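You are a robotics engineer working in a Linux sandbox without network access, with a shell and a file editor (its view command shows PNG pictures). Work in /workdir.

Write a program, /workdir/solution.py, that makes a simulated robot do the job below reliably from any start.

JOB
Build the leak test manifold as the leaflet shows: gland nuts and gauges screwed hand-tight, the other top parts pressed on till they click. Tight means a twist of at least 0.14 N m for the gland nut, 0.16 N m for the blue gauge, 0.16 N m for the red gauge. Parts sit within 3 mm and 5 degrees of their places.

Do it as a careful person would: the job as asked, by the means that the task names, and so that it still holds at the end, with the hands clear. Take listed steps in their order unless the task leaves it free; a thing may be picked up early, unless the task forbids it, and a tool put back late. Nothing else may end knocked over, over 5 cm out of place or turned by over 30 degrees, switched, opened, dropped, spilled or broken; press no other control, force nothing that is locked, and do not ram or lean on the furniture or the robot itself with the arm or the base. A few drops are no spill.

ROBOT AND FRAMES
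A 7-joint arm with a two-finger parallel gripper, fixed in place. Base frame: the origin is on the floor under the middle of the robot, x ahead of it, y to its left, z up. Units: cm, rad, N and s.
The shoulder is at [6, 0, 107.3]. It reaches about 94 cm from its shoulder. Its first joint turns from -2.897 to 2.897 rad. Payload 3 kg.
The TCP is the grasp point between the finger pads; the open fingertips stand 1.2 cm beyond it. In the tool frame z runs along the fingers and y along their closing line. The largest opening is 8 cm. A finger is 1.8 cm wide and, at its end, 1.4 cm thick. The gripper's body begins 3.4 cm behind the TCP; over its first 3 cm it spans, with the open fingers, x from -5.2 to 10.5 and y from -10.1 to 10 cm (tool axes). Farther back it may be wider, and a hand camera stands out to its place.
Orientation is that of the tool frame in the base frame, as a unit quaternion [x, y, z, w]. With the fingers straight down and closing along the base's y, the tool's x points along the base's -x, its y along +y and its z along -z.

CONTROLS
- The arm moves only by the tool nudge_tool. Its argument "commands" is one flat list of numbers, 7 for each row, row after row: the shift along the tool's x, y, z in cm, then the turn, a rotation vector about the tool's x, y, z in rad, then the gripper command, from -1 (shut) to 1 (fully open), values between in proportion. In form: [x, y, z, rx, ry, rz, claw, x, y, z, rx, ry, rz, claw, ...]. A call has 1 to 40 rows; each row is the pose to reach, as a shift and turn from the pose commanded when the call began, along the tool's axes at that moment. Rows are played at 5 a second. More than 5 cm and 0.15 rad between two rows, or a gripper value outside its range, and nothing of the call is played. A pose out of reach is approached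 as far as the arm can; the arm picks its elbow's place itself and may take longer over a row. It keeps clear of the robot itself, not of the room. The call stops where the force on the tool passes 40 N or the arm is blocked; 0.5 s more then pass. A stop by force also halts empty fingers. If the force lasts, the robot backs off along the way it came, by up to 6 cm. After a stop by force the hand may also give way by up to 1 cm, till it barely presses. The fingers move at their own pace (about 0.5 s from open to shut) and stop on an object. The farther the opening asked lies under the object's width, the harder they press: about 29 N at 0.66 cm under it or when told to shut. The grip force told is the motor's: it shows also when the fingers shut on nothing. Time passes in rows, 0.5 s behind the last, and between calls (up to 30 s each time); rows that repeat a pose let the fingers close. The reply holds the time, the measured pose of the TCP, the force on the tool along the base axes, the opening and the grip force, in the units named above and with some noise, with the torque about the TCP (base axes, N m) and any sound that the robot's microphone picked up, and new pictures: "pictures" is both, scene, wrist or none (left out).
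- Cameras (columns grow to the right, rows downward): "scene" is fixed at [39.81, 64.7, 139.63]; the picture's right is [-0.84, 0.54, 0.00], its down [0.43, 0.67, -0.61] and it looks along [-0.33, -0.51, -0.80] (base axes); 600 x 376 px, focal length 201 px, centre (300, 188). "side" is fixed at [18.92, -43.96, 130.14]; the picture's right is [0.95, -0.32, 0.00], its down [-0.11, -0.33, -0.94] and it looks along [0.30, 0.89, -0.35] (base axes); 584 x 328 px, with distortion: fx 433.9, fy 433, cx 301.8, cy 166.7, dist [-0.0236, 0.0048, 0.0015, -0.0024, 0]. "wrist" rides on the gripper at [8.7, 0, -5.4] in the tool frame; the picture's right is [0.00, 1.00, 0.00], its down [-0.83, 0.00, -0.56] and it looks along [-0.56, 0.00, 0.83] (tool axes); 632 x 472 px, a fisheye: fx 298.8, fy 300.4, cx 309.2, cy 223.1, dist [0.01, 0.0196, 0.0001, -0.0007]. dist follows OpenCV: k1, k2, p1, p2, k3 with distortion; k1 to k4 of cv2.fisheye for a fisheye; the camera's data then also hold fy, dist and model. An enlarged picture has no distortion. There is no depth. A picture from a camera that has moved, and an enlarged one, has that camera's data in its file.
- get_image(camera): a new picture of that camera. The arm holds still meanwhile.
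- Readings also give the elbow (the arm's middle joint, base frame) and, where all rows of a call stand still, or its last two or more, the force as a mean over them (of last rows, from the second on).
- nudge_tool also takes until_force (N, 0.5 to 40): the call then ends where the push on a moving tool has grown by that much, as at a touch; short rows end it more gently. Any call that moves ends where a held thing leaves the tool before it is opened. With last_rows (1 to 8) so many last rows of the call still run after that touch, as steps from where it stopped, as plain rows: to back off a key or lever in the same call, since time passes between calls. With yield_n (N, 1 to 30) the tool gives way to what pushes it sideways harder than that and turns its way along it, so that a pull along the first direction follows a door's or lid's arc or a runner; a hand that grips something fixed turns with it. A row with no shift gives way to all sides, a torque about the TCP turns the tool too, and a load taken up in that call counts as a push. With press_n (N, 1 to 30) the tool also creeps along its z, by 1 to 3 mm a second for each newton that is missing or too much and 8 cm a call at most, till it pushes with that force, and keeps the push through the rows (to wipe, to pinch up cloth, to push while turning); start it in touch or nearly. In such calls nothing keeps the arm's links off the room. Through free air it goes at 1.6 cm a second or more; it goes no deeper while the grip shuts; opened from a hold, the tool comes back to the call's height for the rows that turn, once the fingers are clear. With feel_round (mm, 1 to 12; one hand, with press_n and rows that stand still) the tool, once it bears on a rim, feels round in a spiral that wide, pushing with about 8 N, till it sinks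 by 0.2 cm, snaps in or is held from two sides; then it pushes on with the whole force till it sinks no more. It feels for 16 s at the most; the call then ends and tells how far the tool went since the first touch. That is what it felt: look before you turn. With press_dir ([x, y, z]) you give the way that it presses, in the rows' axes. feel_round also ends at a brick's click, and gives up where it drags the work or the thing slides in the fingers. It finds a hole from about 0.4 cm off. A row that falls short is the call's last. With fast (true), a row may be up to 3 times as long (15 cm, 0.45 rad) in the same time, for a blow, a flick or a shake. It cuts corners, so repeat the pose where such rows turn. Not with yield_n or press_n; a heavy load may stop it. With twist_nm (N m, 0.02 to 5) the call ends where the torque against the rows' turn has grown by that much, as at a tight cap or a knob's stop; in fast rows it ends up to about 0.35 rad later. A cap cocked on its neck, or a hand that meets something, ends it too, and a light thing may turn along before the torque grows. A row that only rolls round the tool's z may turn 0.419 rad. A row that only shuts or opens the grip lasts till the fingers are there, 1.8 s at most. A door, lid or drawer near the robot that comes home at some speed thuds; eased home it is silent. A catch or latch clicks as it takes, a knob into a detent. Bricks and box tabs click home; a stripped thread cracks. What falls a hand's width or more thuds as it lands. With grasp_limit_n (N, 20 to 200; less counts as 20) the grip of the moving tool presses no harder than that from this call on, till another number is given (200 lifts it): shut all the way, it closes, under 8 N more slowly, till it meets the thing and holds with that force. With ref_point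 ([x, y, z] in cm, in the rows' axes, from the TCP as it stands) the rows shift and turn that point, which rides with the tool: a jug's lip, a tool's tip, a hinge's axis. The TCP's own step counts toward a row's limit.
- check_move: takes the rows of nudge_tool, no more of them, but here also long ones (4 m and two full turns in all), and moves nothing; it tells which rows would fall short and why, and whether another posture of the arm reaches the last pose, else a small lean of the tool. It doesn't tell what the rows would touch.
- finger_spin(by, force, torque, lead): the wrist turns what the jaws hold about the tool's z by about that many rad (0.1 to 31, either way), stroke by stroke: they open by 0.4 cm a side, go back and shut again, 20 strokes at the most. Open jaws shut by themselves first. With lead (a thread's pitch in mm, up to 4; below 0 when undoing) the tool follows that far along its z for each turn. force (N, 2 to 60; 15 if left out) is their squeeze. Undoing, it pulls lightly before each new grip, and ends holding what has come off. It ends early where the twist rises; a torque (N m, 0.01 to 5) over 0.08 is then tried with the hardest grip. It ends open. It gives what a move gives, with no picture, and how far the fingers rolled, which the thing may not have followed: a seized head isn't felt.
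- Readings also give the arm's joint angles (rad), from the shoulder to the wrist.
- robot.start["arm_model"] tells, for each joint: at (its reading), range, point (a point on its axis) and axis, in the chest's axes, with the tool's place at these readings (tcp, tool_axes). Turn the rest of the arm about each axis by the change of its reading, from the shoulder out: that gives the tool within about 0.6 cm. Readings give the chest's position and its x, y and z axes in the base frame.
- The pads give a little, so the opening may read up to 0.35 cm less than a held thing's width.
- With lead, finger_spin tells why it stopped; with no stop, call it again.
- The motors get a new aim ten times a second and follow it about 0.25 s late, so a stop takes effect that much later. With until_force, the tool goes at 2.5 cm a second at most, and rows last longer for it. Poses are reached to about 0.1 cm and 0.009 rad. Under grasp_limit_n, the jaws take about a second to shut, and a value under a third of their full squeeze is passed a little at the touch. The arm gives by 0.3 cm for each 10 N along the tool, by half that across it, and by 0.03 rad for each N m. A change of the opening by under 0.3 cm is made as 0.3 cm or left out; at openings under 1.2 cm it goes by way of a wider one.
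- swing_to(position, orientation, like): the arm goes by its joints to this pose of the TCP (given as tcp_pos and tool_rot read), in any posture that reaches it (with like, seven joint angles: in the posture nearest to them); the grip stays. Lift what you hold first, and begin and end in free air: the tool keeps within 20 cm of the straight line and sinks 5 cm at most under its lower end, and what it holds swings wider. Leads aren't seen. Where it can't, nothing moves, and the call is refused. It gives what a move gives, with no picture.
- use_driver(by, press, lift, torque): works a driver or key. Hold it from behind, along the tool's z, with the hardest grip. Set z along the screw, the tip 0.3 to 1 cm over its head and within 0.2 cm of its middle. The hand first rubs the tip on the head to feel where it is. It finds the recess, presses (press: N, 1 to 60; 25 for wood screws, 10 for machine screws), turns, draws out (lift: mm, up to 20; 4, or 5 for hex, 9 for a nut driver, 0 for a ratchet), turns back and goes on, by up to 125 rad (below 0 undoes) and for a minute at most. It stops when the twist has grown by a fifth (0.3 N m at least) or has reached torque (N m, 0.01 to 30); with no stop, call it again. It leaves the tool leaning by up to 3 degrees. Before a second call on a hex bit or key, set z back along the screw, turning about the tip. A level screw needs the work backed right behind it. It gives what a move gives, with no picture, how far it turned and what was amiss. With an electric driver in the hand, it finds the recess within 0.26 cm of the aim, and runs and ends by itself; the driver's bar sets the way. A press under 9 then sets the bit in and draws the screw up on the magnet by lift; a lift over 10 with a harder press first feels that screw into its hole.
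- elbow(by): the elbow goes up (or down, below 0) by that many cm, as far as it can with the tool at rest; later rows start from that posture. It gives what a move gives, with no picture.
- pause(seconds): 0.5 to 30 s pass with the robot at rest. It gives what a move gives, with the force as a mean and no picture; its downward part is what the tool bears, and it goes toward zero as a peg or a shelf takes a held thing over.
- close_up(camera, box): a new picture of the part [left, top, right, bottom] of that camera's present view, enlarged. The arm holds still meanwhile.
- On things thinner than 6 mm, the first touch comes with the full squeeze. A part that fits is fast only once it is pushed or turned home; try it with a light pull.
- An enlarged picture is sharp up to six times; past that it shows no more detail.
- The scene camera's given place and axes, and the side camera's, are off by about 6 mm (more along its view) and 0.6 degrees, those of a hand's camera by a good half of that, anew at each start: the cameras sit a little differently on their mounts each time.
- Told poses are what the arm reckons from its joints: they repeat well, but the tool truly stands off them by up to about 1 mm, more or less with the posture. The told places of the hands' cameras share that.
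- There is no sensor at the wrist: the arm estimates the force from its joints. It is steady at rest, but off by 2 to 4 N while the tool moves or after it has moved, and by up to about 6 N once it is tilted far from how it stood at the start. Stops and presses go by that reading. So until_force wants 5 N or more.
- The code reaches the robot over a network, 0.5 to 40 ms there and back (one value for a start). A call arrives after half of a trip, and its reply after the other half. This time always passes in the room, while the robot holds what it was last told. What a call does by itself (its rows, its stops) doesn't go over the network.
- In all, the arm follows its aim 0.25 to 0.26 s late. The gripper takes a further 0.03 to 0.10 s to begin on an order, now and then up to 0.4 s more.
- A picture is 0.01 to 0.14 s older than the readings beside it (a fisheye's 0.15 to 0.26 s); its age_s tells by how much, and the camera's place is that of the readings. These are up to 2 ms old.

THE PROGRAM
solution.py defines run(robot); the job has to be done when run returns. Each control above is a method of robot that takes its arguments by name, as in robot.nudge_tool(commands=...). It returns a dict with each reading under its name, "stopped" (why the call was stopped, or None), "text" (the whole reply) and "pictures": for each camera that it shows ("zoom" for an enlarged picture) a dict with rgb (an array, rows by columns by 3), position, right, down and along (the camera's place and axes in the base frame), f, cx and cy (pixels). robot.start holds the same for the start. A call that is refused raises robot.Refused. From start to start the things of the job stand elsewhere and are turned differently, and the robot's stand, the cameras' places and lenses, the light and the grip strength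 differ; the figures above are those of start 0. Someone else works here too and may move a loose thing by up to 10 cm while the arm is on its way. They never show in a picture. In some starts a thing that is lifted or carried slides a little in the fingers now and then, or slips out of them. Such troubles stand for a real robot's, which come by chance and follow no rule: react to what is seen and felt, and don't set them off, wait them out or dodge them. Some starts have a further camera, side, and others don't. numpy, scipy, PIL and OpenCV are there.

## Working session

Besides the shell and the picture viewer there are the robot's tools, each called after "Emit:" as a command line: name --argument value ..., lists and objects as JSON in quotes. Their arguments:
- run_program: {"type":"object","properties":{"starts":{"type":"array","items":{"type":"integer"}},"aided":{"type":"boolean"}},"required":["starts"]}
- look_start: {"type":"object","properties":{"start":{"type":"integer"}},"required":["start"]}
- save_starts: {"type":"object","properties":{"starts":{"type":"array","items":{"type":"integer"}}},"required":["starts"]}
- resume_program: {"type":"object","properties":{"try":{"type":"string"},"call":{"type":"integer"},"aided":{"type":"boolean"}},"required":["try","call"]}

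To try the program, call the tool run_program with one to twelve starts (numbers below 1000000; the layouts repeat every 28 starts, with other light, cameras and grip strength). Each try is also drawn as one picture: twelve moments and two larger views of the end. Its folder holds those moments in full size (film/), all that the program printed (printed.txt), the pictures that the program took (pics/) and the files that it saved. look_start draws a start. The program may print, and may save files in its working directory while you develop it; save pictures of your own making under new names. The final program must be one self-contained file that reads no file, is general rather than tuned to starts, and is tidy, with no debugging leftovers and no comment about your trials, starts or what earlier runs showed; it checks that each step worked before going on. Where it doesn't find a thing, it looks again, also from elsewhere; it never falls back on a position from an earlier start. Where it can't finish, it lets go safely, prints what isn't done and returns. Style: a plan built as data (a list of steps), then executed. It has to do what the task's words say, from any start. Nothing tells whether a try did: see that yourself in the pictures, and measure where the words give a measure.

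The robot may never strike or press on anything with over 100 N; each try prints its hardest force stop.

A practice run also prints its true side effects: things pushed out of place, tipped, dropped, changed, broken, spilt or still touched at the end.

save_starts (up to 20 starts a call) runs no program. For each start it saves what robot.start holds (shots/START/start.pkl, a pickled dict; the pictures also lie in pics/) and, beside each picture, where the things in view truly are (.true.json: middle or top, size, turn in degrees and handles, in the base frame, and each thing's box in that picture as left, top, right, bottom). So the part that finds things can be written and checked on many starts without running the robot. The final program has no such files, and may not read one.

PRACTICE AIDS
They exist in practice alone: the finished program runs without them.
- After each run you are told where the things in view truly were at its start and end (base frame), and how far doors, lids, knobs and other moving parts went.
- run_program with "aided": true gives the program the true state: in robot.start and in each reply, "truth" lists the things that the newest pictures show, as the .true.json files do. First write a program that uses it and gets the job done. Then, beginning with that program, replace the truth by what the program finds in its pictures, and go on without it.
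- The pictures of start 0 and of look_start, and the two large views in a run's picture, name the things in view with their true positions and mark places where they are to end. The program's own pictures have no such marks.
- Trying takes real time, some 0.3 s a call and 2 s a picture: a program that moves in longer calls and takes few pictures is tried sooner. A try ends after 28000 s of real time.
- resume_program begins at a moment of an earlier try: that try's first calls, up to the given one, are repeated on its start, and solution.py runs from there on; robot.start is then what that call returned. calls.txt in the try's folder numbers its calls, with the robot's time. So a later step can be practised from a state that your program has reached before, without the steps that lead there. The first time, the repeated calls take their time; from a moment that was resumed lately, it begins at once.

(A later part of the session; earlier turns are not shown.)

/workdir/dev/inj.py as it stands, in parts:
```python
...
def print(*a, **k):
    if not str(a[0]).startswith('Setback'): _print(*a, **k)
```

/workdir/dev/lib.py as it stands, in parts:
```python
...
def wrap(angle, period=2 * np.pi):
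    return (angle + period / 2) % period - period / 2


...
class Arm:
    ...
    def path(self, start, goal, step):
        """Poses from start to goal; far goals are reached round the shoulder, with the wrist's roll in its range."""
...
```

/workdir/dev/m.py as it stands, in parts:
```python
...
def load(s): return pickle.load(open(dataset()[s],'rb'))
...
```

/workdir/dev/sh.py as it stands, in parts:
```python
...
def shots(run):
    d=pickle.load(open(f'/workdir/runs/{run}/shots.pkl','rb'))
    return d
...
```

```bash
cd /workdir; cat dev/p5_parts.py dev/p6_see.py
```

```text
class Kind:
    """A part's shape: its outline from the middle of its foot to the middle of its top.

    Each entry is (radius, height, material of the piece that ends there); hexagonal pieces have "hex" added.
    The keys are the materials that give it away.
    The waists are the stretches that the fingers may take: (from height, to height, radius).
    """

    def __init__(self, name, keys, entries, waists, tilts=(0, 90, 180), hollow=0.0):
        self.name, self.keys, self.waists, self.tilts = name, keys.split(), waists, np.radians(tilts)
        self.profile = np.array([(0.0, hollow)] + [entry[:2] for entry in entries])
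        self.materials = [entry[2] for entry in entries]
        hexagonal = np.array([len(entry) > 3 for entry in entries])
        self.hexagonal = np.r_[hexagonal, False] | np.r_[False, hexagonal]
        self.radius, self.height = self.profile.max(0)
        self.size = np.hypot(self.radius, self.height / 2)
        angles = np.linspace(0, 2 * np.pi, 36, endpoint=False)[:, None] + [0.0, 0.01]
        radii = self.profile[:, :1, None] / np.where(self.hexagonal[:, None, None], np.cos(wrap(angles, np.pi / 3)), 1)
        heights = self.profile[:, 1:, None] - self.height / 2 + 0 * radii
        self.rims = np.stack([radii * np.cos(angles), radii * np.sin(angles), heights], -1)
        self.drums, widest = [], radii.max((1, 2))
        for k in np.flatnonzero(np.diff(self.profile[:, 1]) > 0.06):
            (low, high), radius = self.profile[k:k + 2, 1], widest[k:k + 2].max()
            if self.drums and abs(radius - self.drums[-1][2]) < 0.11:
                low, _, before = self.drums.pop()
                radius = max(radius, before)
            self.drums.append((low, high, radius))

    def rest_height(self, tilt):
        """How high the middle is when the part rests with this tilt."""
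        radii, heights = self.profile.T
        return np.max(radii * abs(np.sin(tilt)) - (heights - self.height / 2) * np.cos(tilt))


def gauge(colour):
    return Kind(colour + " gauge", colour, [
        (0.6, 0, "brass"), (0.6, 0.9, "brass side"), (0.7, 0.9, "brass"), (0.7, 1.9, "brass side"), (2.3, 1.9, colour),
        (2.6, 2.2, colour), (2.6, 4.25, colour), (2.5, 4.36, colour), (2.22, 4.36, colour), (2.2, 4.2, colour),
        (0, 4.2, "white")], [(2.2, 4.25, 2.6)], (0, 46, 90, 180))


def coupler(colour, radius):
    return Kind(colour + " coupler", colour, [
        (radius - 0.55, 0, "hole"), (radius, 0, "steel side"), (radius, 1.6, "steel side"), (radius - 0.04, 1.6, "steel side"),
        (radius - 0.04, 3.65, colour), (radius - 0.3, 3.9, colour), (0.53, 3.9, colour), (0.53, 4.6, "brass side"),
        (0, 4.6, "brass")], [(0.0, 3.65, radius)], (0, 90))


def handwheel(colour):
    return Kind(colour + " handwheel", colour, [
        (0.42, 0, "hole"), (0.85, 0, colour), (0.85, 0.8, colour), (1.8, 0.8, colour), (1.8, 1.85, colour),
        (1.61, 2.0, colour), (0.47, 2.0, colour), (0.47, 2.05, "steel"), (0, 2.05, "steel")],
        [(0.8, 1.85, 1.8)], (0, 45, 90, 180))


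SEAT = Kind("valve seat", "white", [
    (0.3, 0, "hole"), (0.6, 0, "white"), (0.7, 0.1, "white side"), (0.7, 1.1, "white side"), (0.6, 1.2, "white"),
    (0.32, 1.2, "white"), (0, 1.2, "hole")], [(0.0, 1.2, 0.7)], (0, 90))
SPINDLE = Kind("valve spindle", "steel", [
    (0.58, 0, "steel"), (0.7, 0.13, "steel side"), (0.7, 0.57, "steel side"), (0.7, 0.79, "black"),
    (0.7, 1.32, "steel side"), (0.39, 1.36, "steel"), (0.39, 3.27, "steel side"), (0.27, 3.4, "steel"),
    (0, 3.4, "steel")], [(1.4, 3.3, 0.39), (0.0, 1.4, 0.7)], (0, 97))
NUT = Kind("gland nut", "brass", [
    (0.47, 1.05, "hole"), (1.08, 0, "cup"), (1.3, 0, "brass"), (1.3, 1.4, "brass side", "hex"), (0.45, 1.4, "brass"),
    (0, 1.4, "hole")], [(0.0, 1.4, 1.45)], hollow=1.05)
STRAINER = Kind("gauze strainer", "brass gauze", [
    (0.85, 0, "brass"), (0.9, 0.15, "brass side"), (0.9, 2.05, "gauze"), (0.87, 2.2, "brass side"),
    (0.68, 2.2, "brass"), (0, 2.2, "inside")], [(0.0, 2.2, 0.9)])
VENT = Kind("safety vent", "green", [
    (0.45, 0, "brass"), (0.45, 0.9, "brass side"), (0.75, 0.9, "brass side"), (0.75, 1.75, "brass side", "hex"),
    (0.73, 1.75, "brass side"), (0.73, 3.55, "green"), (0.58, 3.7, "green"), (0, 3.7, "green")], [(0.9, 3.55, 0.8)])
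RING = Kind("sight ring", "black", [
    (1.25, 0, "hole"), (1.6, 0, "black"), (1.66, 0.1, "black"), (1.66, 1.3, "black"), (1.55, 1.4, "black"),
    (0.96, 1.4, "black"), (0, 1.4, "glass")], [(0.0, 1.4, 1.66)])
GAUGES = [gauge("blue"), gauge("red")]
COUPLERS = [coupler("blue", 1.2), coupler("red", 1.35)]
HANDWHEELS = [handwheel("blue"), handwheel("yellow"), handwheel("red")]
KINDS = [SEAT, SPINDLE, NUT, STRAINER, VENT, RING, *GAUGES, *COUPLERS, *HANDWHEELS]


class Part:
    """A part with its middle and its axes, of which the third runs from foot to top."""

    def __init__(self, kind, centre, axes, quality=0.0):
        self.kind, self.centre, self.axes, self.quality = kind, np.asarray(centre, float), axes, quality

    @property
    def tilt(self):
        return angle_between(self.axes[:, 2], UP)

    def at(self, points):
        return self.centre + points @ self.axes.T

    def moved(self, shift, rotation=(0, 0, 0)):
        return Part(self.kind, self.centre + shift, turn(rotation) @ self.axes, self.quality)

    def carried(self, position, axes):
        """A part given in the tool frame, with the tool at this pose."""
        return Part(self.kind, position + axes @ self.centre, axes @ self.axes, self.quality)

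    def in_tool(self, position, axes):
        return self.carried(-position @ axes, axes.T)

    @cached_property
    def solids(self):
        return [Solid(self.at(UP * (low + high - self.kind.height) / 2), self.axes, (radius, (high - low) / 2))
                for low, high, radius in self.kind.drums]

    def skin(self, margin=0.0):
        return np.vstack([solid.skin(margin) for solid in self.solids])

    def paint(self, view, corner, shape):
        """A picture of which piece of the outline (from 1 on) is seen at each pixel."""
        rims = np.round((view.project(self.at(self.kind.rims[:, :, 0])) - corner) * 16).astype(np.int32)
        level = (view.origin - self.centre) @ self.axes[:, 2] + self.kind.height / 2
        below = self.kind.profile[:-1, 1] + self.kind.profile[1:, 1] < 2 * level
        canvas = np.zeros(shape, np.uint8)
        for k in [*np.flatnonzero(below), *np.flatnonzero(~below)[::-1]]:
            cv2.fillConvexPoly(canvas, cv2.convexHull(rims[k:k + 2].reshape(-1, 2)), int(k) + 1, shift=4)
        return canvas

    def edges(self, view, hidden=None):
        """The rims and outlines that the picture should show, in the part's own frame."""
        rims = self.kind.rims
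        eye = (view.origin - self.centre) @ self.axes
        sideways = (rims[:, :, 0, :2] @ [-eye[1], eye[0]]) / (eye[:2] @ eye[:2] - rims[:, :, 0, :2] @ eye[:2] + 1e-6)
        curves, owners = [rims[1:-1].reshape(-1, 2, 3)], [np.repeat(np.arange(1, len(rims) - 1), 36)]
        for k in np.flatnonzero(np.diff(self.kind.profile[:, 1]) > 0.2):
            if np.hypot(*eye[:2]) > 1.5 * self.kind.radius:
                for side in (sideways[k].argmin(), sideways[k].argmax()):
                    count = int(np.linalg.norm(rims[k + 1, side, 0] - rims[k, side, 0]) * 8) + 1
                    curves.append(outline(rims[k:k + 2, side, 0], count)[:count])
                    owners.append(np.full(count, k + 0.5))
        curve, owners = np.concatenate(curves), np.concatenate(owners)
        pixels = view.project(self.at(curve))
        across = 1.5 * unit(pixels[:, 1] - pixels[:, 0])[:, ::-1] * [1, -1]
        pieces = self.paint(view, 0, view.rgb.shape[:2])
        one, other = (sample(pieces, np.round(pixels[:, 0] + way * across)) for way in (-1, 1))
        seen = (one != other) & (np.minimum(np.abs(one - 0.5 - owners), np.abs(other - 0.5 - owners)) < 0.6)
        if hidden is not None:
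            seen &= sample(hidden.astype(np.uint8), pixels[:, 0]) == 0
        return curve[seen & view.sees(self.at(curve[:, 0]), 3)]


def fit_part(view, part, hidden, loose, reaches):
    """The part moved onto the picture's edges; loose tells how freely it may shift and turn on each axis."""
    pixel, change = view.pixel(part.centre), np.zeros(6)
    for reach in np.maximum(np.array(reaches) / pixel, 1.5):
        curve = part.moved(change[:3], change[3:]).edges(view, hidden)
        if len(curve) < 12:
            break
        edges = find_edges(view, part.moved(change[:3], change[3:]).at(curve), reach)
        scale = max(0.5, reach / 4)
        change = solve(lambda x: np.r_[edge_misses(view, part.moved(x[:3], x[3:]).at(curve), edges) / scale,
                                       np.tile(0.5 * x / loose, 8)], change, 1.0)
    return part.moved(change[:3], change[3:])


def part_support(view, part, hidden, within):
    curve = part.edges(view, hidden)
    return edge_support(view, part.at(curve), max(within / view.pixel(part.centre), 0.6)) if len(curve) > 12 else 0.0


# The looks of each material: usual redness, blueness and brightness, then the spread of each.
LOOKS = {
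    "mat": [(0.30, -0.19, 4.1, 0.03, 0.03, 0.18), (0.27, -0.16, 3.7, 0.04, 0.04, 0.25)],
    "wood": [(0.19, -0.32, 5.05, 0.03, 0.055, 0.16), (0.24, -0.46, 4.65, 0.035, 0.08, 0.25),
             (0.09, -0.22, 5.4, 0.06, 0.08, 0.15)],
    "plate": [(-0.03, 0.015, 5.3, 0.018, 0.02, 0.4)],
    "paint": [(-0.8, 0.47, 4.15, 0.12, 0.06, 0.3)],
    "white": [(0.0, -0.03, 5.35, 0.025, 0.03, 0.22)],
    "white side": [(0.06, -0.07, 4.55, 0.05, 0.035, 0.32), (0.0, -0.04, 5.25, 0.025, 0.03, 0.25)],
    "steel": [(-0.01, 0.01, 4.95, 0.03, 0.03, 0.4)],
    "steel side": [(0.01, 0.0, 4.7, 0.04, 0.035, 0.42), (0.2, -0.13, 3.8, 0.09, 0.07, 0.4)],
    "brass": [(0.11, -0.39, 4.9, 0.04, 0.07, 0.32), (0.01, -0.17, 5.55, 0.03, 0.1, 0.16)],
    "brass side": [(0.37, -0.45, 3.5, 0.08, 0.16, 0.3), (0.14, -0.45, 4.5, 0.06, 0.12, 0.45)],
    "cup": [(0.11, -0.39, 4.9, 0.04, 0.07, 0.32), (0.01, -0.17, 5.55, 0.03, 0.1, 0.16),
            (0.2, -0.6, 4.3, 0.07, 0.15, 0.45)],
    "gauze": [(0.18, -0.17, 3.7, 0.06, 0.06, 0.25), (0.025, -0.085, 4.7, 0.025, 0.025, 0.3)],
    "hole": [(0.2, -0.22, 3.1, 0.11, 0.2, 0.5), (0.02, -0.06, 4.2, 0.04, 0.04, 0.45)],
    "inside": [(0.16, -0.45, 3.8, 0.05, 0.12, 0.6)],
    "black": [(0.08, -0.07, 3.6, 0.045, 0.035, 0.45), (0.23, -0.14, 3.25, 0.06, 0.04, 0.3)],
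    "glass": [(0.09, -0.06, 3.95, 0.04, 0.035, 0.28)],
    "blue": [(-0.46, 0.56, 4.5, 0.17, 0.13, 0.38)],
    "red": [(1.25, 0.0, 4.3, 0.3, 0.08, 0.4)],
    "yellow": [(0.2, -1.25, 4.75, 0.06, 0.32, 0.33)],
    "green": [(-0.72, -0.55, 4.2, 0.2, 0.12, 0.38)]}
# These may mirror or show what lies round them, so another colour counts little against them.
UNSURE = {"steel side", "brass side", "gauze", "hole", "inside", "glass"}


def tones(rgb):
    """Redness, blueness and brightness of each pixel, with the light's cast and the exposure taken out."""
    logs = np.log(rgb.astype(np.float32) + 8)
    values = np.stack([logs[..., 0] - logs[..., 1], logs[..., 2] - logs[..., 1], logs.mean(-1)], -1)
    classes = colour_classes(rgb)
    casts = np.concatenate([values[classes[name] > 0.8] - LOOKS[name][0][:3] for name in ("mat", "wood")])
    return values - (np.median(casts, 0) if len(casts) > 0.02 * values[..., 0].size else 0.0)


def likeness(values, material):
    """The log of how likely these tones are for the material."""
    return np.max([-np.log(look[3:]).sum() - 4.5 * np.log1p((((values - look[:3]) / look[3:]) ** 2).sum(-1) / 6)
                   for look in LOOKS[material]], 0)


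def cover(view, solids, margin=0.0):
    """The pixels that show any of these solids."""
    canvas = np.zeros(view.rgb.shape[:2], np.uint8)
    for solid in solids:
        points = solid.skin(margin)
        points = points[(points - view.origin) @ view.axes[:, 2] > 1.0]
        if len(points):
            cv2.fillConvexPoly(canvas, cv2.convexHull(np.round(view.project(points)).astype(np.int32)), 1)
    return canvas > 0


def ground_under(view, level=MAT):
    """The point of a level that each pixel of an enlarged picture looks at."""
    pic = view.picture
    rows, columns = np.indices(view.rgb.shape[:2])
    rays = np.stack([(columns - pic["cx"]) / pic["f"], (rows - pic["cy"]) / pic.get("fy", pic["f"]), 0 * rows + 1], -1)
    rays = rays @ view.axes.T
    return view.origin + rays * (level - view.origin[2]) / np.minimum(rays[..., 2:], -0.05)


def crop(image, corner, size):
    return cv2.warpAffine(image, np.c_[np.eye(2), -corner], (size, size), flags=cv2.INTER_NEAREST)


class Evidence:
    """How much each pixel of a picture speaks for each material rather than for what lies behind it."""

    def __init__(self, view, level, surroundings, rest):
        """surroundings(view) tells what to leave out and where each background may be; rest settles a part on a ray."""
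        pixel = view.pixel(ground_under(view.shrunk(0.0), level).mean((0, 1)))
        self.sharp, self.view = (view.shrunk(pixel * detail) for detail in (45, 10))
        self.level, self.rest = level, rest
        blind, backgrounds = surroundings(self.view)
        blind |= View(view.picture["lens"], view.mount).project(ground_under(self.view))[..., 1] > FREE_ROWS
        self.hidden = cv2.resize(blind.astype(np.uint8), self.sharp.rgb.shape[1::-1], interpolation=cv2.INTER_NEAREST)
        values, plate = tones(self.view.rgb), dict(backgrounds).get("plate", np.False_)
        if plate.sum() > 300:
            values[..., :2] -= np.median(values[plate], 0)[:2] - LOOKS["plate"][0][:2]
        odds = {name: likeness(values, name) for name in LOOKS if name != "plate" or plate.any()}
        if plate.any():
            odds["plate"] -= 5.0 * edge_strength(self.view, 1.0)
        behind = np.max([np.where(where, odds[name], -np.inf) for name, where in backgrounds if name in odds], 0)
        rival = np.maximum(behind, np.max(list(odds.values()), 0) - 3.0)
        self.maps = {name: (np.maximum(value - rival, -0.8 if name in UNSURE else -2.5) * ~blind).astype(np.float32)
                     for name, value in odds.items()}

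    def explain(self, part):
        """Takes a known part's pixels out of the evidence."""
        rest = ~cover(self.view, part.solids, 0.15)
        for image in self.maps.values():
            image *= rest

    def match(self, part, reach):
        """Where the part fits best within reach: the weight of evidence, its share of the most, and the pixel."""
        pixel = self.view.pixel(part.centre)
        half, reach = int(1.35 * part.kind.size / pixel) + 2, int(reach / pixel) + 1
        middle = self.view.project(part.centre)
        corner = np.round(middle) - half
        pieces = part.paint(self.view, corner, (2 * half + 1,) * 2)
        materials = np.array([""] + part.kind.materials)
        score = 0.0
        for name in sorted(set(part.kind.materials)):
            window = crop(self.maps[name], corner - reach, 2 * (half + reach) + 1)
            score = score + cv2.matchTemplate(window, (materials == name).astype(np.float32)[pieces], cv2.TM_CCORR)
        best = np.unravel_index(score.argmax(), score.shape)
        return score[best] * pixel ** 2, score[best] / (3.0 * max(np.count_nonzero(pieces), 1)), middle + best[::-1] - reach

    def best(self, parts, reach, ways=LEVEL):
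        """The weight of evidence for the likeliest of these poses, and the part moved to where it fits."""
        weight, quality, pixel, part = max(((*self.match(part, reach), part) for part in parts), key=lambda m: m[0])
        return weight, Part(part.kind, self.view.slide(part.centre, pixel, ways), part.axes, quality)

    def resting(self, kind, tilt, place):
        """The same for a part that rests with this tilt near this place."""
        part = Part(kind, place + UP * kind.rest_height(tilt), turn([0.0, tilt, 0.0]))
        leaning = abs(np.sin(tilt)) > 0.1
        spun = [part.moved(0.0, UP * yaw) for yaw in np.arange(16 if leaning else 1) * np.pi / 8]
        part = self.best(spun, kind.size)[1]
        ray = part.centre - self.view.origin
        part = self.rest(part, ray / ray[2])
        return self.best([part.moved(0.0, UP * yaw) for yaw in (np.linspace(-0.2, 0.2, 7) if leaning else [0.0])], 0.5)

    def refine(self, part, loose, reaches):
        """The part fitted to the edges, and the share of its edges that the picture bears out."""
        spins = np.arange(8) * np.pi / 24 if part.kind.hexagonal.any() else [0.0]
        part = max((part.moved(0.0, spin * part.axes[:, 2]) for spin in spins),
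                   key=lambda spun: part_support(self.sharp, spun, self.hidden, reaches[0] / 1.5))
        part = fit_part(self.sharp, part, self.hidden, loose, reaches)
        return part_support(self.sharp, part, self.hidden, reaches[-1] / 2), part

    def identify(self, kinds, place, askew):
        """The likeliest part of these kinds that rests near this place, askew if it may, with how well it fits."""
        tilts, loose = (np.radians([30, 60, 125]), 0.15) if askew else ([], 0.02)
        guesses = [self.resting(kind, tilt, place) for kind in kinds for tilt in (*kind.tilts, *tilts)]
        guesses.sort(key=lambda guess: -guess[0])
        rated = []
        for weight, part in guesses[:4]:
            if weight >= min(guesses[0][0], 0.55 * guesses[0][0]):
                support, part = self.refine(part, np.array([0.3, 0.3, 0.02, loose, loose, 0.3]), (0.15, 0.09))
                part.quality = np.sqrt(max(part.quality, 0.0) * support)
                rated.append((weight * (0.15 + support) * (1.0 if part.tilt < 2.0 else 0.75), part))
        return max(rated, key=lambda guess: guess[0])[1]

    def in_sight(self, part):
        """Whether the picture holds a part's place, and nothing known hides the most of it."""
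        view = self.sharp
        return (view.sees(part.centre, 0.9 * part.kind.size / view.pixel(part.centre))
                and self.hidden[cover(view, part.solids)].mean() < 0.5)

    def find_parts(self, kinds, askew=False):
        """All that looks like one of these kinds of part."""
        ground, found = ground_under(self.view, self.level), []
        pixel = self.view.pixel(ground[tuple(np.array(ground.shape[:2]) // 2)])
        untried = np.ones(ground.shape[:2], np.uint8)
        for _ in range(40):
            keys = {key: cv2.GaussianBlur(np.maximum(self.maps[key], 0), (0, 0), 0.3 / pixel)
                    for key in {key for kind in kinds for key in kind.keys}}
            interest = np.max(list(keys.values()), 0) * untried
            spot = np.array(np.unravel_index(interest.argmax(), interest.shape)[::-1])
            if interest.max() < 0.4:
                break
            cv2.circle(untried, spot.tolist(), int(0.9 / pixel), 0, -1)
            near = int(2.0 / pixel)
            likely = [kind for kind in kinds
                      if max(crop(keys[key], spot - near, 2 * near).max() for key in kind.keys) > 0.3]
            part = self.identify(likely, self.view.slide(ground[spot[1], spot[0]] + UP, spot, LEVEL) - UP, askew)
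            if part.quality > 0.15:
                found.append(part)
                self.explain(part)
        return [part for part in found if self.in_sight(part)]
```

```bash
cd /workdir; cat dev/p7_bench.py dev/dbg.py dev/sh.py dev/t56.py dev/build.sh; cat dev/p2_find.py dev/p3_room.py
```

```text
class Bench:
    """What is known of the workplace: the fixed things, the loose parts and the parts already fitted."""

    def __init__(self, steps):
        """The steps are those still to be done; lost tells where a part of a kind has last got away."""
        self.steps, self.loose, self.fitted, self.lost = list(steps), [], [], {}

    def assume(self, manifold):
        """Till it has been looked over, all the bench is taken as covered, and higher behind the manifold."""
        self.manifold = manifold
        self.ground = [Solid(self.at(0, 0, BENCH - 50), manifold.axes, (200, 200, 50))]
        self.fixed = [self.box(0, 0, (200, 200), BENCH + 10), self.box(0, 44, (200, 28), BENCH + 27)]

    def furnish(self, manifold, views):
        """Finds the mat, the rack, the leaflet and the bench's edge; what lies farther off is kept clear of."""
        self.manifold = manifold
        self.mat = find_slab(views, "mat", MAT_HALF, Frame(self.at(0, -6, BENCH), manifold.yaw))
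        self.rack = find_slab(views, "white", RACK, Frame(self.at(26, 0), manifold.yaw))
        self.leaflet = find_leaflet(views, manifold)
        self.block, self.foot = self.box(0, 0, (13.1, 5.2), PLATE), self.box(0, 0, (15.5, 5.8), MAT + 1.0)
        self.ground.append(self.mat)
        bosses = [(at, 1.03) for at in VALVES] + [(at, 0.67) for at in NIPPLES] + [(STRAINER_PORT, 1.2)]
        self.bosses = [Solid(manifold.at([u, v, 0.0]), manifold.axes, (radius, top)) for (u, v, top), radius in bosses]
        self.bolts = [self.box(u, v, (0.6, 0.6), MAT + 1.5) for u, v, _ in rectangle(14.3, 4.7)]
        unknown = [self.box(72, 0, (30, 60), BENCH + 14), self.box(0, 50, (100, 30), BENCH + 10),
                   self.box(74, 44, (30, 30), BENCH + 27)]
        self.fixed = [self.block, self.foot, self.rack, self.leaflet, *self.bosses, *self.bolts, *unknown]
        self.top = find_top(views, self.mat)

    def at(self, u, v, height=MAT):
        return self.manifold.at([u, v, height - PLATE])

    def area(self, u, v, half_u, half_v):
        return self.at(u, v) + rectangle(half_u, half_v) @ self.manifold.axes.T

    def box(self, u, v, half, top):
        """A solid from just within the bench up, along the manifold's axes."""
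        height = top - BENCH + 0.1
        return Solid(self.at(u, v, top - height / 2), self.manifold.axes, (*half, height / 2))

    def goal(self, step, height):
        """A step's part at its port, with its foot at this height over the plate."""
        return Part(step.kind, self.at(*step.port[:2], PLATE + height + step.kind.height / 2), np.eye(3))

    def fit(self, step):
        self.steps.remove(step)
        self.fitted.append(self.goal(step, step.home))

    def forget(self, part):
        self.loose = [other for other in self.loose if other is not part]

    def lacking(self, kind, strays=True):
        """How many parts of a kind are still needed and not known to lie somewhere, if need be on the manifold."""
        known = [part for part in self.loose if part.quality > 0.25 and (strays or not self.on_plate(part))]
        return sum(step.kind is kind for step in self.steps) - sum(part.kind is kind for part in known)

    def astray(self):
        """For each kind of part that may have fallen on the manifold, the next one as it would enter its port."""
        steps = {step.kind: step for step in self.steps[::-1]
                 if step.kind in self.lost and self.lacking(step.kind, strays=False) > 0}
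        return [self.goal(step, step.entry) for step in steps.values()]

    def firm(self):
        """The solids of all that is fixed or fitted."""
        return self.fixed + [solid for part in self.fitted for solid in part.solids]

    def things(self, but=None):
        """The solids of all that stands on the bench."""
        return self.firm() + [solid for part in self.loose if part is not but for solid in part.solids]

    def on_plate(self, part):
        return part.centre[2] > PLATE - 0.5 and self.block.inside(part.centre) > -0.6

    def rest(self, part, ray):
        """A part moved along a ray to where it rests; the rack has holes for the gauges' stems."""
        level = MAT if self.mat.inside(part.centre) > -0.2 else BENCH
        if self.rack.inside(part.centre) > 0:
            level = MAT + (0.7 if part.kind in GAUGES and part.tilt < 0.3 else RACK[2])
        if self.foot.inside(part.centre) > 0.1:
            level = MAT + 1.0
        return part.moved(ray * (level + part.kind.rest_height(part.tilt) - part.centre[2]))

    def perch(self, part, ray):
        """The same for a part that has fallen on the manifold: into its port, or on the plate and what it bears."""
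        for goal in self.astray():
            entered = part.moved(ray * (goal.centre[2] - part.centre[2]))
            if goal.kind is part.kind and part.tilt < 0.1 and np.linalg.norm(entered.centre - goal.centre) < 0.3:
                return entered
        rises = np.arange(0.0, 6.0, 0.1)[:, None] * ray
        return part.moved(rises[np.argmax(gap_to(self.firm(), part.skin() + rises[:, None]).min(1) > -0.15)])

    def round_parts(self, view):
        """What hides the parts beside the manifold in a picture, and what may lie behind them."""
        ground = ground_under(view)
        inside, rack = self.mat.inside(ground), cover(view, [self.rack], 0.2)
        known = [self.block, self.leaflet, *self.bolts] + [solid for part in self.fitted for solid in part.solids]
        backgrounds = [("mat", inside > -1.0), ("wood", inside < 0.7)]
        backgrounds += [(name, rack) for name in ("white", "white side", "hole")]
        backgrounds += [(name, cover(view, [self.foot], 0.2)) for name in ("paint", "blue", "black", "hole")]
        return cover(view, known, 0.2) | (self.top.inside(ground) < 0.4), backgrounds

    def round_strays(self, view):
        """The same for parts on the manifold."""
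        inside = self.block.inside(ground_under(view, PLATE))
        holes = [Solid(self.manifold.at(port), np.eye(3), (0.65, 0.0)) for port in (VENT_PORT, *GAUGE_PORTS)]
        backgrounds = [("plate", inside > -0.1)]
        backgrounds += [(name, inside < 0.25) for name in ("mat", "wood", "paint", "blue", "steel", "steel side", "black")]
        backgrounds += [(name, cover(view, self.bosses, 0.1)) for name in ("brass", "brass side", "steel", "steel side")]
        backgrounds += [(name, cover(view, holes, 0.1)) for name in ("steel", "steel side")]
        backgrounds += [(name, cover(view, part.solids, 0.15)) for part in self.fitted for name in part.kind.materials]
        return ~cover(view, [self.box(0, 0, (14.5, 6.5), PLATE + 3.0)]), backgrounds

    def update(self, view):
        """Takes in what a picture shows of the loose parts; gives the parts found in it."""
        beside, astray = Evidence(view, MAT, self.round_parts, self.rest), [goal.kind for goal in self.astray()]
        found = beside.find_parts([kind for kind in KINDS if any(step.kind is kind for step in self.steps)])
        gone = [part for part in self.loose if not self.on_plate(part) and beside.in_sight(part)]
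        if astray:
            above = Evidence(view, PLATE, self.round_strays, self.perch)
            for part in found:
                if part.quality > 0.3 and self.foot.inside(part.centre) < 0:
                    above.explain(part)
            strays = [part for part in above.find_parts(astray, True) if self.on_plate(part) and part.quality > 0.3]
            found += sorted(strays, key=lambda part: -part.quality)[:len(astray)]
            gone += [part for part in self.loose if self.on_plate(part) and above.in_sight(part)]
        for part in gone:
            part.quality *= 0.35
        kept = []
        for part in sorted(self.loose + found, key=lambda part: -part.quality):
            apart = all(np.hypot(*(part.centre - other.centre)[:2]) > 0.8 * (part.kind.radius + other.kind.radius)
                        for other in kept)
            kept += [part] * bool(apart and part.quality > 0.1)
        self.loose = kept
        return [part for part in found if part in kept]


import pickle, time, traceback, os
RESUME = None
LOG = open('log.txt', 'w'); T0 = time.time(); SHOTS = []; TRUTH = [None]; CALLS = [0]; CKPT = {}
np.set_printoptions(precision=2, suppress=True, linewidth=220)
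def log(*a): print(*a, file=LOG, flush=True)
STD = {'stopped','text','clock','tcp_pos','tool_rot','ft_force','ft_torque','width','grip_force','joint angles','elbow','chest position','chest axes','pictures','truth',"joints allow a turn about the tool's z of",'mean force','stops so far'}
class Spy:
    def __init__(self, robot): self.r = robot; self.start = robot.start; self.Refused = robot.Refused
    def __getattr__(self, name):
        def call(**k):
            try: s = getattr(self.r, name)(**k)
            except self.Refused as e: log('REFUSED', name, e); raise
            CALLS[0] += 1
            if s.get('truth') is not None: TRUTH[0] = s['truth']
            if 'tcp_pos' in s and name != 'get_image':
                o = {x: v for x, v in k.items() if x not in ('commands', 'grasp_limit_n')}
                ex = {x[:14]: v for x, v in s.items() if x not in STD and 'stopped' not in x}
                if o or s['stopped'] or ex or 'grasp_limit_n' in k and k['commands'][-1] < -.99: log('     #%d' % CALLS[0], name[:5], *('%s=%s' % (x[:7], np.round(v, 2)) for x, v in o.items()), s['tcp_pos'], 'F', s['ft_force'], 'w', s['width'], (s['stopped'] or '').replace('stopped in row', 'row').replace('the force on the tool changed by as much as was asked', 'TOUCH').split('; the commanded')[0][:110], ex or '')
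            return s
        return call
def nearest(kind, centre):
    c = [t for t in TRUTH[0] or [] if t['name'] == kind.name]
    return min(c, key=lambda t: np.linalg.norm(t['centre'] - centre), default=None)
def hook(cls, name, before=None, after=None):
    f = getattr(cls, name)
    def g(self, *a, **k):
        if before: before(self, *a, **k)
        r = f(self, *a, **k)
        if after: after(self, r, *a, **k)
        return r
    setattr(cls, name, g)
def where(j, p): return '%s z%.2f tilt %d q%.2f' % (j.bench.manifold.local(p.centre)[:2].round(1), p.centre[2], np.degrees(p.tilt), p.quality)
def err(p):
    t = nearest(p.kind, p.centre)
    return t and 'err %s tilt %s' % (p.centre - t['centre'], t['tilt']) or ''
def a_inspect(j, r, guess, *a, **k): log('  inspect', guess.kind.name, r and where(j, r), 'moved %.1f' % np.linalg.norm(r.centre - guess.centre) if r else 'at ' + where(j, guess), 'was tilt %d' % np.degrees(guess.tilt) if r and abs(r.tilt - guess.tilt) > .4 else '', r and err(r))
def b_pick(j, part, m): log('  pick pitch %d lean %d cost %.1f w %.2f' % (np.degrees(m.grip.pitch), np.degrees(angle_between(m.axes[:, 2], -UP)), m.cost, m.grip.width), 'held', m.grip.held.centre, 'rough' * (m.grip.met is not m.grip.held))
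def a_zoom(arm, v, *a, **k):
    SHOTS.append(dict(mount=arm.mount, truth=TRUTH[0], tcp=(arm.position, arm.axes), call=CALLS[0], step=STEP[0], by=[f.name for f in traceback.extract_stack()[-11:-2] if f.name != 'g'], bench=state_of(JOB[0].bench) if STEP[0] >= 0 else None))
    ok, b = cv2.imencode('.jpg', v.rgb, [cv2.IMWRITE_JPEG_QUALITY, 98, cv2.IMWRITE_JPEG_SAMPLING_FACTOR, cv2.IMWRITE_JPEG_SAMPLING_FACTOR_444]); SHOTS[-1]['pic'] = dict(v.picture, rgb=b, lens=dict(v.picture['lens'], rgb=np.zeros((1, 1, 3), np.uint8)))
JOB = [None]; STEP = [-1]
def plain(o):
    if isinstance(o, Kind): return ('Kind', o.name)
    if isinstance(o, Step): return ('Step', PLAN.index(o))
    if isinstance(o, (Part, Solid, Frame)): return (type(o).__name__, {k: plain(v) for k, v in o.__dict__.items() if k != 'solids'})
    if isinstance(o, dict): return {plain(k): v for k, v in o.items()}
    return [plain(x) for x in o] if isinstance(o, list) else o
def rich(o):
    if isinstance(o, tuple) and isinstance(o[0], str):
        if o[0] == 'Kind': return next(k for k in KINDS if k.name == o[1])
        if o[0] == 'Step': return PLAN[o[1]]
        x = object.__new__(globals()[o[0]]); x.__dict__.update({k: rich(v) for k, v in o[1].items()}); return x
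    if isinstance(o, dict): return {rich(k): v for k, v in o.items()}
    return [rich(x) for x in o] if isinstance(o, list) else o
def state_of(b): return pickle.dumps({k: plain(v) for k, v in b.__dict__.items()})
def b_step(j, s):
    STEP[0] = PLAN.index(s)
    log('== %d %s call %d clock %s real %d' % (STEP[0], s.kind.name, CALLS[0], j.arm.state['clock'], time.time() - T0))
    CKPT[STEP[0]] = pickle.dumps(dict(call=CALLS[0], mount=j.arm.mount, opening=j.arm.opening, state={k: v for k, v in j.arm.state.items() if k != 'pictures'}, bench=pickle.loads(state_of(j.bench))))
hook(Job, '__init__', after=lambda j, r, *a: JOB.__setitem__(0, j))
hook(Eye, 'inspect', after=a_inspect); hook(Hand, 'pick', b_pick); hook(Arm, 'zoom', after=a_zoom)
hook(Eye, 'get_bearings', after=lambda j, r: log('bearings', j.arm.mount.round(3), j.bench.manifold.place, round(j.bench.manifold.yaw, 3), len(j.bench.loose), [(p.kind.name, where(j, p)) for p in j.bench.loose if p.quality < .3], 'lacking', [(k.name, j.bench.lacking(k)) for k in KINDS if j.bench.lacking(k)], 'shoulder', j.bench.manifold.local(j.arm.shoulder)))
hook(Job, 'carry_out', b_step)
hook(Setback, '__init__', lambda e, *a: log('  !!', *a)); hook(Failure, '__init__', lambda e, *a: log('  !!!!', *a))
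hook(Eye, 'filling', after=lambda j, r, *a: log('  filling %.3f' % r))
hook(Eye, 'face', after=lambda j, r, *a, **k: r or log('  no vantage'))
hook(Eye, 'scan', after=lambda j, r, c, *a, **k: log('  scan', j.bench.manifold.local(c)[:2].round(1), *a, [(k.name, j.bench.lacking(k)) for k in KINDS if j.bench.lacking(k)], [(p.kind.name, where(j, p), err(p)) for p in j.bench.loose if j.bench.on_plate(p)]))
for c, ns in ((Job, ('insert', 'screw', 'click', 'stand', 'recover', 'make_room')), (Hand, ('set_down', 'shove', 'put_aside'))):
    for n in ns: hook(c, n, lambda j, *a, n=n, **k: log('  ' + n))
_match = match_manifold
def match_manifold(view, frame, span):
    r = _match(view, frame, span)
    if span == 4.0: log('match %.2f' % r[0], (r[1].place - frame.place).round(1))
    return r
_run = run
def run(robot):
    spy = Spy(robot); start = robot.start
    try:
        if RESUME is None: _run(spy)
        else:
            d = pickle.load(open('/workdir/runs/%s/shots.pkl' % RESUME[0], 'rb')); c = pickle.loads(d['ckpt'][RESUME[1]])
            spy.start = start = d['start']; j = Job(spy, PLAN); CALLS[0] = c['call']
            j.arm.mount, j.arm.opening, j.arm.state = c['mount'], c['opening'], c['state']
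            j.bench.__dict__.update({k: rich(v) for k, v in c['bench'].items()})
            for step in PLAN[RESUME[1]:RESUME[2]]: j.carry_out(step)
            j.finish()
    except Exception: log(traceback.format_exc()); raise
    finally:
        log('end real %d' % (time.time() - T0)); b = JOB[0].bench
        pickle.dump(dict(shots=SHOTS, manifold=(b.manifold.place, b.manifold.yaw), ckpt=CKPT, start=dict(start)), open('shots.pkl', 'wb'))
import sys; sys.path.insert(0,'/workdir/dev')
import pickle, cv2, numpy as np
from lib import *
from m import montage, draw
np.set_printoptions(precision=2, suppress=True, linewidth=200)
def shots(run):
    d=pickle.load(open(f'/workdir/runs/{run}/shots.pkl','rb'))
    return d
def view_of(s):
    p=dict(s['pic']); p['rgb']=cv2.imdecode(p['rgb'],1); p['lens']=dict(p['lens'],rgb=np.zeros((472,632,3),np.uint8)); return View(p,s['mount'])
def plain_rich():
    src=open('/workdir/dev/dbg.py').read(); a=src.index('def rich'); b=src.index('def state_of'); g=dict(globals()); exec(src[a:b],g); return g['rich']
rich=plain_rich()
def bench_of(d,k):
    c=pickle.loads(d['ckpt'][k]); b=object.__new__(Bench); b.__dict__.update({k:rich(v) for k,v in c['bench'].items()}); return b,c
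def arm_from(d,c=None):
    class R: start=d['start']
    a=Arm(R)
    if c: a.mount,a.opening,a.state=c['mount'],c['opening'],c['state']
    return a
def bench_at(s):
    b=object.__new__(Bench); b.__dict__.update({k:rich(v) for k,v in pickle.loads(s['bench']).items()}); return b
from sh import *
d=shots('029_start36'); S=[s for s in d['shots'] if s['step']==5]
print([(i,s['by'][-3:]) for i,s in enumerate(S[:9])])
montage([view_of(s).rgb for s in S[1:7]],3,400)
#!/bin/bash
cd /workdir; cat dev/p[0-9]*.py > dev/lib.py; cat dev/lib.py "$@" > solution.py; python3 -m py_compile solution.py


def sample(image, pixels):
    """An image's values at an array of pixel positions."""
    flat = np.clip(pixels.reshape(-1, 2), -9, 9999).astype(np.float32)
    padded = np.resize(flat, (len(flat) // 1024 + 1, 1024, 2))
    values = cv2.remap(image, padded, None, cv2.INTER_LINEAR, borderMode=cv2.BORDER_REPLICATE)
    return values.reshape(-1, *image.shape[2:])[:len(flat)].reshape(pixels.shape[:-1] + image.shape[2:])


def band(value, low, high, soft):
    """1 between low and high, fading to 0 over soft."""
    return np.clip(np.minimum(value - low, high - value) / soft + 1.0, 0.0, 1.0)


def colour_classes(rgb):
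    """How much each pixel looks like each material."""
    hue, sat, val = np.moveaxis(cv2.cvtColor(rgb.astype(np.float32) / 255, cv2.COLOR_RGB2HSV), -1, 0)
    hue = np.where(hue > 300, hue - 360, hue)
    return dict(mat=band(hue, 2, 28, 8) * band(sat, 0.22, 0.6, 0.1) * band(val, 0.1, 0.55, 0.1),
                wood=band(hue, 22, 42, 6) * band(sat, 0.28, 0.62, 0.1) * band(val, 0.6, 1, 0.12),
                blue=band(hue, 195, 235, 15) * band(sat, 0.6, 1, 0.2) * band(val, 0.1, 1, 0.05),
                plain=band(sat, 0, 0.2, 0.12))


def ground_grid(centre, half, step, height):
    ticks = np.arange(-half, half + step / 2, step)
    x, y = np.meshgrid(centre[0] + ticks, centre[1] + ticks, indexing="ij")
    return np.stack([x, y, np.full_like(x, height)], -1)


def box_kernel(half, yaw, step, size):
    grid = ground_grid((0, 0), size, step, 0) @ turn([0, 0, yaw])
    return (band(grid[..., 0], -half[0], half[0], step) * band(grid[..., 1], -half[1], half[1], step)).astype(np.float32)


def spot_manifold(views, centre, half, step):
    """The place that looks most like a grey block with a blue foot on the brown mat: score, place, yaw."""
    grid = ground_grid(centre, half, step, BENCH + 2.0)
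    maps = []
    for view in views:
        seen = view.sees(grid)
        classes = colour_classes(sample(view.rgb, view.project(grid)))
        maps.append({name: (value * seen).astype(np.float32) for name, value in classes.items()})
    best = (-np.inf, None, None)
    for yaw in np.arange(0, np.pi, step / 12):
        inner, foot, outer = (box_kernel(h, yaw, step, 24) for h in ((11.5, 3.5), (15.5, 7.0), (21.0, 11.0)))
        inner, foot, outer = (k / k.sum() for k in (inner, foot - inner, outer - foot))
        score = 0.0
        for m in maps:
            plate, blue, mat = (cv2.filter2D(image, -1, kernel, borderType=cv2.BORDER_CONSTANT) for image, kernel in (
                (m["plain"] + m["blue"] / 2 - m["mat"] - m["wood"], inner), (m["blue"], foot), (m["mat"], outer)))
            score = score + np.maximum(plate, 0) * np.sqrt(np.clip(blue, 0, 0.25)) * np.maximum(mat, 0)
        at = np.unravel_index(score.argmax(), score.shape)
        best = max(best, (score[at], grid[at], yaw), key=lambda found: found[0])
    return best


class Solid:
    """A box with three half sizes, or a cylinder round its third axis with two."""

    def __init__(self, centre, axes, half):
        self.centre, self.axes, self.half = np.asarray(centre, float), axes, np.asarray(half, float)
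        self.extent = np.abs(axes) @ self.half[[0, -2, -1]]

    def skin(self, margin=0.0):
        """Points on the solid's edges, grown by a margin."""
        half = self.half + margin
        if len(half) == 2:
            points = np.vstack([circle(UP * side * half[1], half[0], 16)[:, 0] for side in (-1, 1)])
        else:
            points = lattice(*np.c_[-half, half], 6.0)
        return self.centre + points @ self.axes.T

    def inside(self, points):
        """How far points are within a level box's outline, seen from above."""
        return (self.half[:2] - np.abs((points - self.centre) @ self.axes)[..., :2]).min(-1)

    def gap(self, points):
        q = np.abs((points - self.centre) @ self.axes)
        if len(self.half) == 2:
            q = np.stack([np.hypot(q[..., 0], q[..., 1]), q[..., 2]], -1)
        q = q - self.half
        return np.linalg.norm(np.maximum(q, 0), axis=-1) + np.minimum(q.max(-1), 0)


def gap_to(solids, points, cap=3.0):
    """Each point's distance to the nearest solid, counted up to cap."""
    flat = points.reshape(-1, 3)
    gaps = np.full(len(flat), cap)
    x, y, z = np.ascontiguousarray(flat.T)
    firsts, lasts = (np.array([solid.centre + way * (solid.extent + cap) for solid in solids]) for way in (-1, 1))
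    for k in np.flatnonzero(np.all((firsts < [x.max(), y.max(), z.max()]) & (lasts > [x.min(), y.min(), z.min()]), 1)):
        first, last = firsts[k], lasts[k]
        near = np.flatnonzero((z < last[2]) & (x > first[0]) & (x < last[0]) & (y > first[1]) & (y < last[1]))
        if len(near):
            gaps[near] = np.minimum(gaps[near], solids[k].gap(flat[near]))
    return gaps.reshape(points.shape[:-1])


def lattice(xs, ys, zs, step):
    """Points on the faces of a box."""
    ticks = [np.linspace(a, b, int(np.ceil(abs(b - a) / step)) + 1) for a, b in (xs, ys, zs)]
    points = np.stack(np.meshgrid(*ticks), -1).reshape(-1, 3)
    return points[np.any(np.isclose(points, points.min(0)) | np.isclose(points, points.max(0)), axis=1)]


HAND_BODY = np.vstack([lattice((-2.2, 2.2), (-10.2, 10.2), (-3.4, -3.4), 0.9),
                       lattice((-2.8, 2.8), (-10.2, 10.2), (-10.5, -6.0), 2.8),
                       lattice((-5.2, -2.9), (-3.0, 3.0), (-4.7, -4.7), 1.2),
                       lattice((-5.2, -5.2), (-3.0, 3.0), (-8.5, -6.0), 1.5),
                       lattice((-1.3, 1.3), (-1.4, 1.4), (-1.2, 1.2), 1.4) @ turn([0, 0.59, 0]) + [9.6, 0, -6.7],
                       lattice((4.0, 7.0), (-1.4, 1.4), (-6.5, -6.5), 1.5)])
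FINGER = np.vstack([lattice((-0.9, 0.9), (0.0, 1.4), (0.0, TIP), 0.6),
                    lattice((-0.9, 0.9), (0.0, 1.6), (-0.7, -0.7), 0.9),
                    lattice((-1.0, 1.0), (0.3, 2.1), (-1.5, -1.5), 1.0),
                    lattice((-1.1, 1.1), (0.8, 2.6), (-2.4, -2.4), 1.1)])
HAND_CORNERS = np.array([(-5.2, 3.0, -4.7), (2.2, 10.2, -3.4), (-2.2, 10.2, -3.4), (9.85, 1.4, -5.0), (11.35, 1.4, -7.0)])


def fingers(opening):
    """Points on the fingers, for one opening or for several."""
    one = FINGER + np.multiply.outer(opening, [[0.0, 0.5, 0.0]])
    return np.concatenate([one, one * [1, -1, 1]], -2)


def placed(points, positions, axes):
    """Points of the tool frame at each of some poses."""
    return positions[:, None] + points @ np.swapaxes(axes, 1, 2)
```

```bash
cd /workdir; cat > dev/t57.py <<'E'
from sh import *
import glob,os
for r in sorted(glob.glob('/workdir/runs/02[6-9]_start*')):
    if not os.path.exists(r+'/shots.pkl'): continue
    d=pickle.load(open(r+'/shots.pkl','rb')); out=[]
    for k,c in d['ckpt'].items():
        s=pickle.loads(c)['state']; q=np.array(s['joint angles']); p=np.array(s['tcp_pos'])-[6,0,0]
        out.append(wrap(q[0]-np.arctan2(p[1],p[0])))
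    print(os.path.basename(r), np.round(out,1))
E
cd dev; python3 t57.py; grep -n "joint 1\|fell short" ../runs/02[6-9]*/log.txt | cut -c1-220 | head -30; ls ../runs/029_start36; tail -5 ../runs/029_start36/calls.txt | cut -c1-300
```

```text
026_start10 [-0.5 -0.4 -0.7]
026_start11 [ 0.  -0.5 -0.8 -0.3 -0.7 -0.4 -0.2 -0.5 -0.5 -0.2  0.  -0.1 -0.2 -0.6 -0.3 -0.5 -0.5 -1.3 -1. ]
026_start12 [ 0.2  0.   0.1  0.  -0.6 -0.6 -0.5  0.1  0.1  0.2  0.1]
026_start13 [ 0.1  0.2  0.4  0.4  0.4  0.4  0.4  0.   0.2  0.6  0.2  0.2  0.2 -0.   0.2  0.   0.4 -0.3 -0.4]
026_start5 [ 0.3  0.2  0.3  0.3  0.   0.  -0.8]
026_start7 [-0.6 -0.9 -0.7 -0.5 -0.3 -0.   0.1 -0.3 -0.5 -0.4 -0.2 -0.1 -0.2 -0.4 -0.3 -0.4 -0.4 -0.7 -0.7]
026_start8 [ 0.4  0.4  0.3  0.2  0.1  0.1 -0.  -0.2 -0.1  0.1 -0.5  0.2  0.6 -0.1 -0.2 -0.2 -0.2 -0.3 -0.5]
026_start9 [ 0.2  0.2  0.1  0.3  0.1  0.1  0.2 -0.3 -0.5 -0.5 -0.3 -0.2 -0.2 -0.5 -0.4  0.1  0.5  0.3  0.4]
027_start10 [-0.5 -0.4 -0.1 -0.1  0.   0.1  0.3 -0.5 -0.6 -0.6 -0.3 -0.1 -0.5 -0.4 -0.4 -0.2  0.1 -0.  -0.1]
027_start12 [0.2 0.  0.1 0.2 0.2 0.3 0.3 0.  0.1 0.3 0.1 0.3 0.1 0.1 0.1 0.3 0.8 0.5 0.7]
027_start14 [ 0.3  0.3  0.3  0.5  0.6  0.7  1.   0.5  0.5  0.5  0.3 -0.7 -0.3  0.2  0.4  0.2  0.9  0.5  0.6]
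027_start15 [ 0.4  0.4  0.4  0.6  0.6  0.8  0.9 -0.1 -0.1 -0.2 -0.2 -0.3 -0.3 -0.2 -0.  -0.2  0.2 -0.1  0.3]
027_start16 [-0.3 -0.  -0.   0.1  0.1  0.2  0.2 -0.  -0.2  0.1  0.  -0.1 -0.5 -0.2 -0.1  0.1  0.5  0.3  0.3]
027_start17 [-0.1  0.   0.1  0.1  0.3  0.2  0.3 -0.2 -0.2 -0.1 -0.1 -0.  -0.1 -0.2 -0.2  0.6  0.6  0.6  0.6]
027_start18 [-0.4 -0.4 -0.3  0.2 -0.4 -0.4 -1.2 -0.4 -0.2 -0.3 -0.7 -2.1 -2.4 -2.2 -2.1 -2.5 -2.4 -2.3 -2.2]
027_start5 [ 0.3  0.5  0.4  0.5  0.3  0.4  0.9 -0.1  0.3  0.5  0.   0.3  0.1 -0.1  0.1  0.1]
028_start19 [ 0.4 -0.   0.2  0.5]
028_start20 [ 0.6  0.4  0.2  0.2  0.3  0.3  0.7 -0.1 -0.4 -0.2 -0.2 -0.2 -0.1 -0.1 -2.7 -2.6 -2.2 -2.4 -2.2]
028_start21 [ 0.4  0.1  0.   0.1  0.2  0.2  0.3 -0.3 -0.2 -0.2 -0.2  0.5  0.2 -0.1 -0.2  0.1  0.5  0.2  0.3]
028_start22 [-0.1 -0.4 -0.3 -2.5 -2.5 -0.3 -0.1 -0.4 -0.2 -0.  -0.2 -2.5 -2.5 -0.4 -0.1 -0.6  0.1  0.1  0.1]
028_start23 [-0.2  0.2  0.1  0.   0.1  0.2]
028_start24 [ 0.3 -0.1 -0.2 -0.3 -0.  -0.   0.1 -0.1  0.2  0.5  0.2  0.7  0.6 -0.1 -0.   0.2  0.5  0.3  2.1]
028_start25 [ 0.2 -0.  -0.1 -0.  -1.  -0.5 -0.3 -0.6 -0.5 -0.3 -0.4  1.1  0.7  0.4 -0.3  0.1  0.1 -0.1 -0. ]
028_start26 [-0.  -0.1 -0.2 -0.1 -0.2 -0.1 -0.  -0.  -0.   0.  -0.   0.   0.  -0.2  0.  -0.3 -0.2 -0.4 -2.4]
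029_start27 [-0.4 -0.1 -0.1  0.3 -0.2 -0.3 -0.2 -0.6 -0.7  0.4  0.6  0.5  0.1  0.2  0.2  0.7  0.9  0.8 -0. ]
029_start31 [-2.1 -2.2 -2.2 -2.1 -2.3 -1.9 -1.3 -0.7 -0.6 -0.7 -0.4 -0.8 -0.1 -0.4 -0.6  0.2  0.2 -0.2 -0.5]
029_start34 [ 0.1  0.2  0.3  0.2  0.   0.   0.4 -0.2 -0.1 -0.2 -0.1  0.4  0.3 -0.2 -0.2 -0.1 -0.1 -0.1 -0.2]
029_start36 [0.4 0.4 0.4 0.5 0.5 0.7]
029_start39 [ 0.1 -0.7 -1.2  0.  -0.2 -0.3 -0.2 -0.5 -0.4 -0.3 -0.2 -0.1 -0.2 -0.6 -0.5 -0.4 -0.3 -0.6 -0.5]
029_start47 [ 0.4  0.4  0.4  0.2  0.2  0.3  0.4 -0.1 -0.3  0.2  0.   0.6  0.4  0.  -0.1  0.2  0.5  0.3  0.5]
029_start48 [ 0.6  0.6  0.2  0.2  0.3  0.4  0.4  0.1  0.1  0.4  0.1  0.7  0.4 -0.1 -0.2  0.   0.5  0.3  0.4]
029_start51 [-0.2  0.1  0.1  0.1  0.2  0.2  0.3 -0.1 -0.1 -0.2 -0.1  0.5  0.2  0.2 -0.2  0.  -0.   0.1 -0. ]
../runs/029_start36/log.txt:121:     #248 nudge [54.63, 48.32, 111.82] F [-0.3, 0.9, 0.2] w 2.0  {'out of reach, ': 'row 3 (row 3: joint 1 at its end (1 is at the shoulder); short by 1.3 cm and 0.105 rad)'}
../runs/029_start36/log.txt:122:     #249 nudge [54.55, 48.32, 111.84] F [0.2, -0.2, 0.3] w 2.0  {'out of reach, ': 'row 1 (row 1: joint 1 at its end (1 is at the shoulder); short by 1.2 cm and 0.105 rad)'}
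../runs/029_start36/log.txt:123:     #250 nudge [54.42, 48.5, 111.84] F [-0.2, 0.8, 0.3] w 2.0  {'out of reach, ': 'row 1 (row 1: joint 1 at its end (1 is at the shoulder); short by 1.3 cm and 0.105 rad)'}
../runs/029_start36/log.txt:124:  !! the arm fell short
../runs/029_start36/log.txt:127:     #251 nudge [54.45, 48.4, 111.8] F [0.0, -0.1, 0.2] w 2.0  {'out of reach, ': 'row 1 (row 1: joint 1 at its end (1 is at the shoulder); short by 0.7 cm and 0.105 rad)'}
../runs/029_start36/log.txt:128:     #252 nudge [54.45, 48.39, 111.8] F [0.6, 1.1, -0.1] w 2.0  {'out of reach, ': 'row 1 (row 1: joint 1 at its end (1 is at the shoulder); short by 0.7 cm and 0.105 rad)'}
../runs/029_start36/log.txt:129:     #253 nudge [54.45, 48.4, 111.8] F [0.7, 1.1, -0.1] w 2.0  {'out of reach, ': 'row 1 (row 1: joint 1 at its end (1 is at the shoulder); short by 0.7 cm and 0.105 rad)'}
../runs/029_start36/log.txt:130:  !! the arm fell short
../runs/029_start36/log.txt:133:     #254 nudge [54.54, 48.4, 111.82] F [1.5, 1.1, 0.0] w 2.0  {'out of reach, ': 'row 1 (row 1: joint 1 at its end (1 is at the shoulder); short by 1.5 cm and 0.105 rad)'}
../runs/029_start36/log.txt:134:     #255 nudge [54.54, 48.4, 111.82] F [1.6, 1.1, 0.0] w 2.0  {'out of reach, ': 'row 1 (row 1: joint 1 at its end (1 is at the shoulder); short by 1.5 cm and 0.105 rad)'}
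../runs/029_start36/log.txt:135:     #256 nudge [54.54, 48.42, 111.83] F [1.6, 1.5, 0.6] w 2.0  {'out of reach, ': 'row 1 (row 1: joint 1 at its end (1 is at the shoulder); short by 1.5 cm and 0.105 rad)'}
../runs/029_start36/log.txt:136:  !! the arm fell short
../runs/029_start36/log.txt:139:     #257 nudge [54.41, 48.51, 111.84] F [1.3, 1.8, 0.0] w 2.0  {'out of reach, ': 'row 1 (row 1: joint 1 at its end (1 is at the shoulder); short by 3.3 cm and 0.052 rad)'}
../runs/029_start36/log.txt:140:     #258 nudge [54.32, 48.46, 111.74] F [1.9, 1.7, 0.8] w 2.0  {'out of reach, ': 'row 1 (row 1: joint 1 at its end (1 is at the shoulder); short by 3.3 cm and 0.052 rad)'}
../runs/029_start36/log.txt:141:     #259 nudge [54.19, 48.53, 111.64] F [2.0, 0.4, 0.2] w 2.0  {'out of reach, ': 'row 1 (row 1: joint 1 at its end (1 is at the shoulder); short by 3.3 cm and 0.052 rad)'}
../runs/029_start36/log.txt:142:  !! the arm fell short
calls.txt
film
film.png
log.txt
pics
printed.txt
shots.pkl
solution.py
297 541.3 s nudge_tool
298 542.0 s nudge_tool
299 542.8 s nudge_tool
300 543.5 s nudge_tool
301 544.2 s nudge_tool
```

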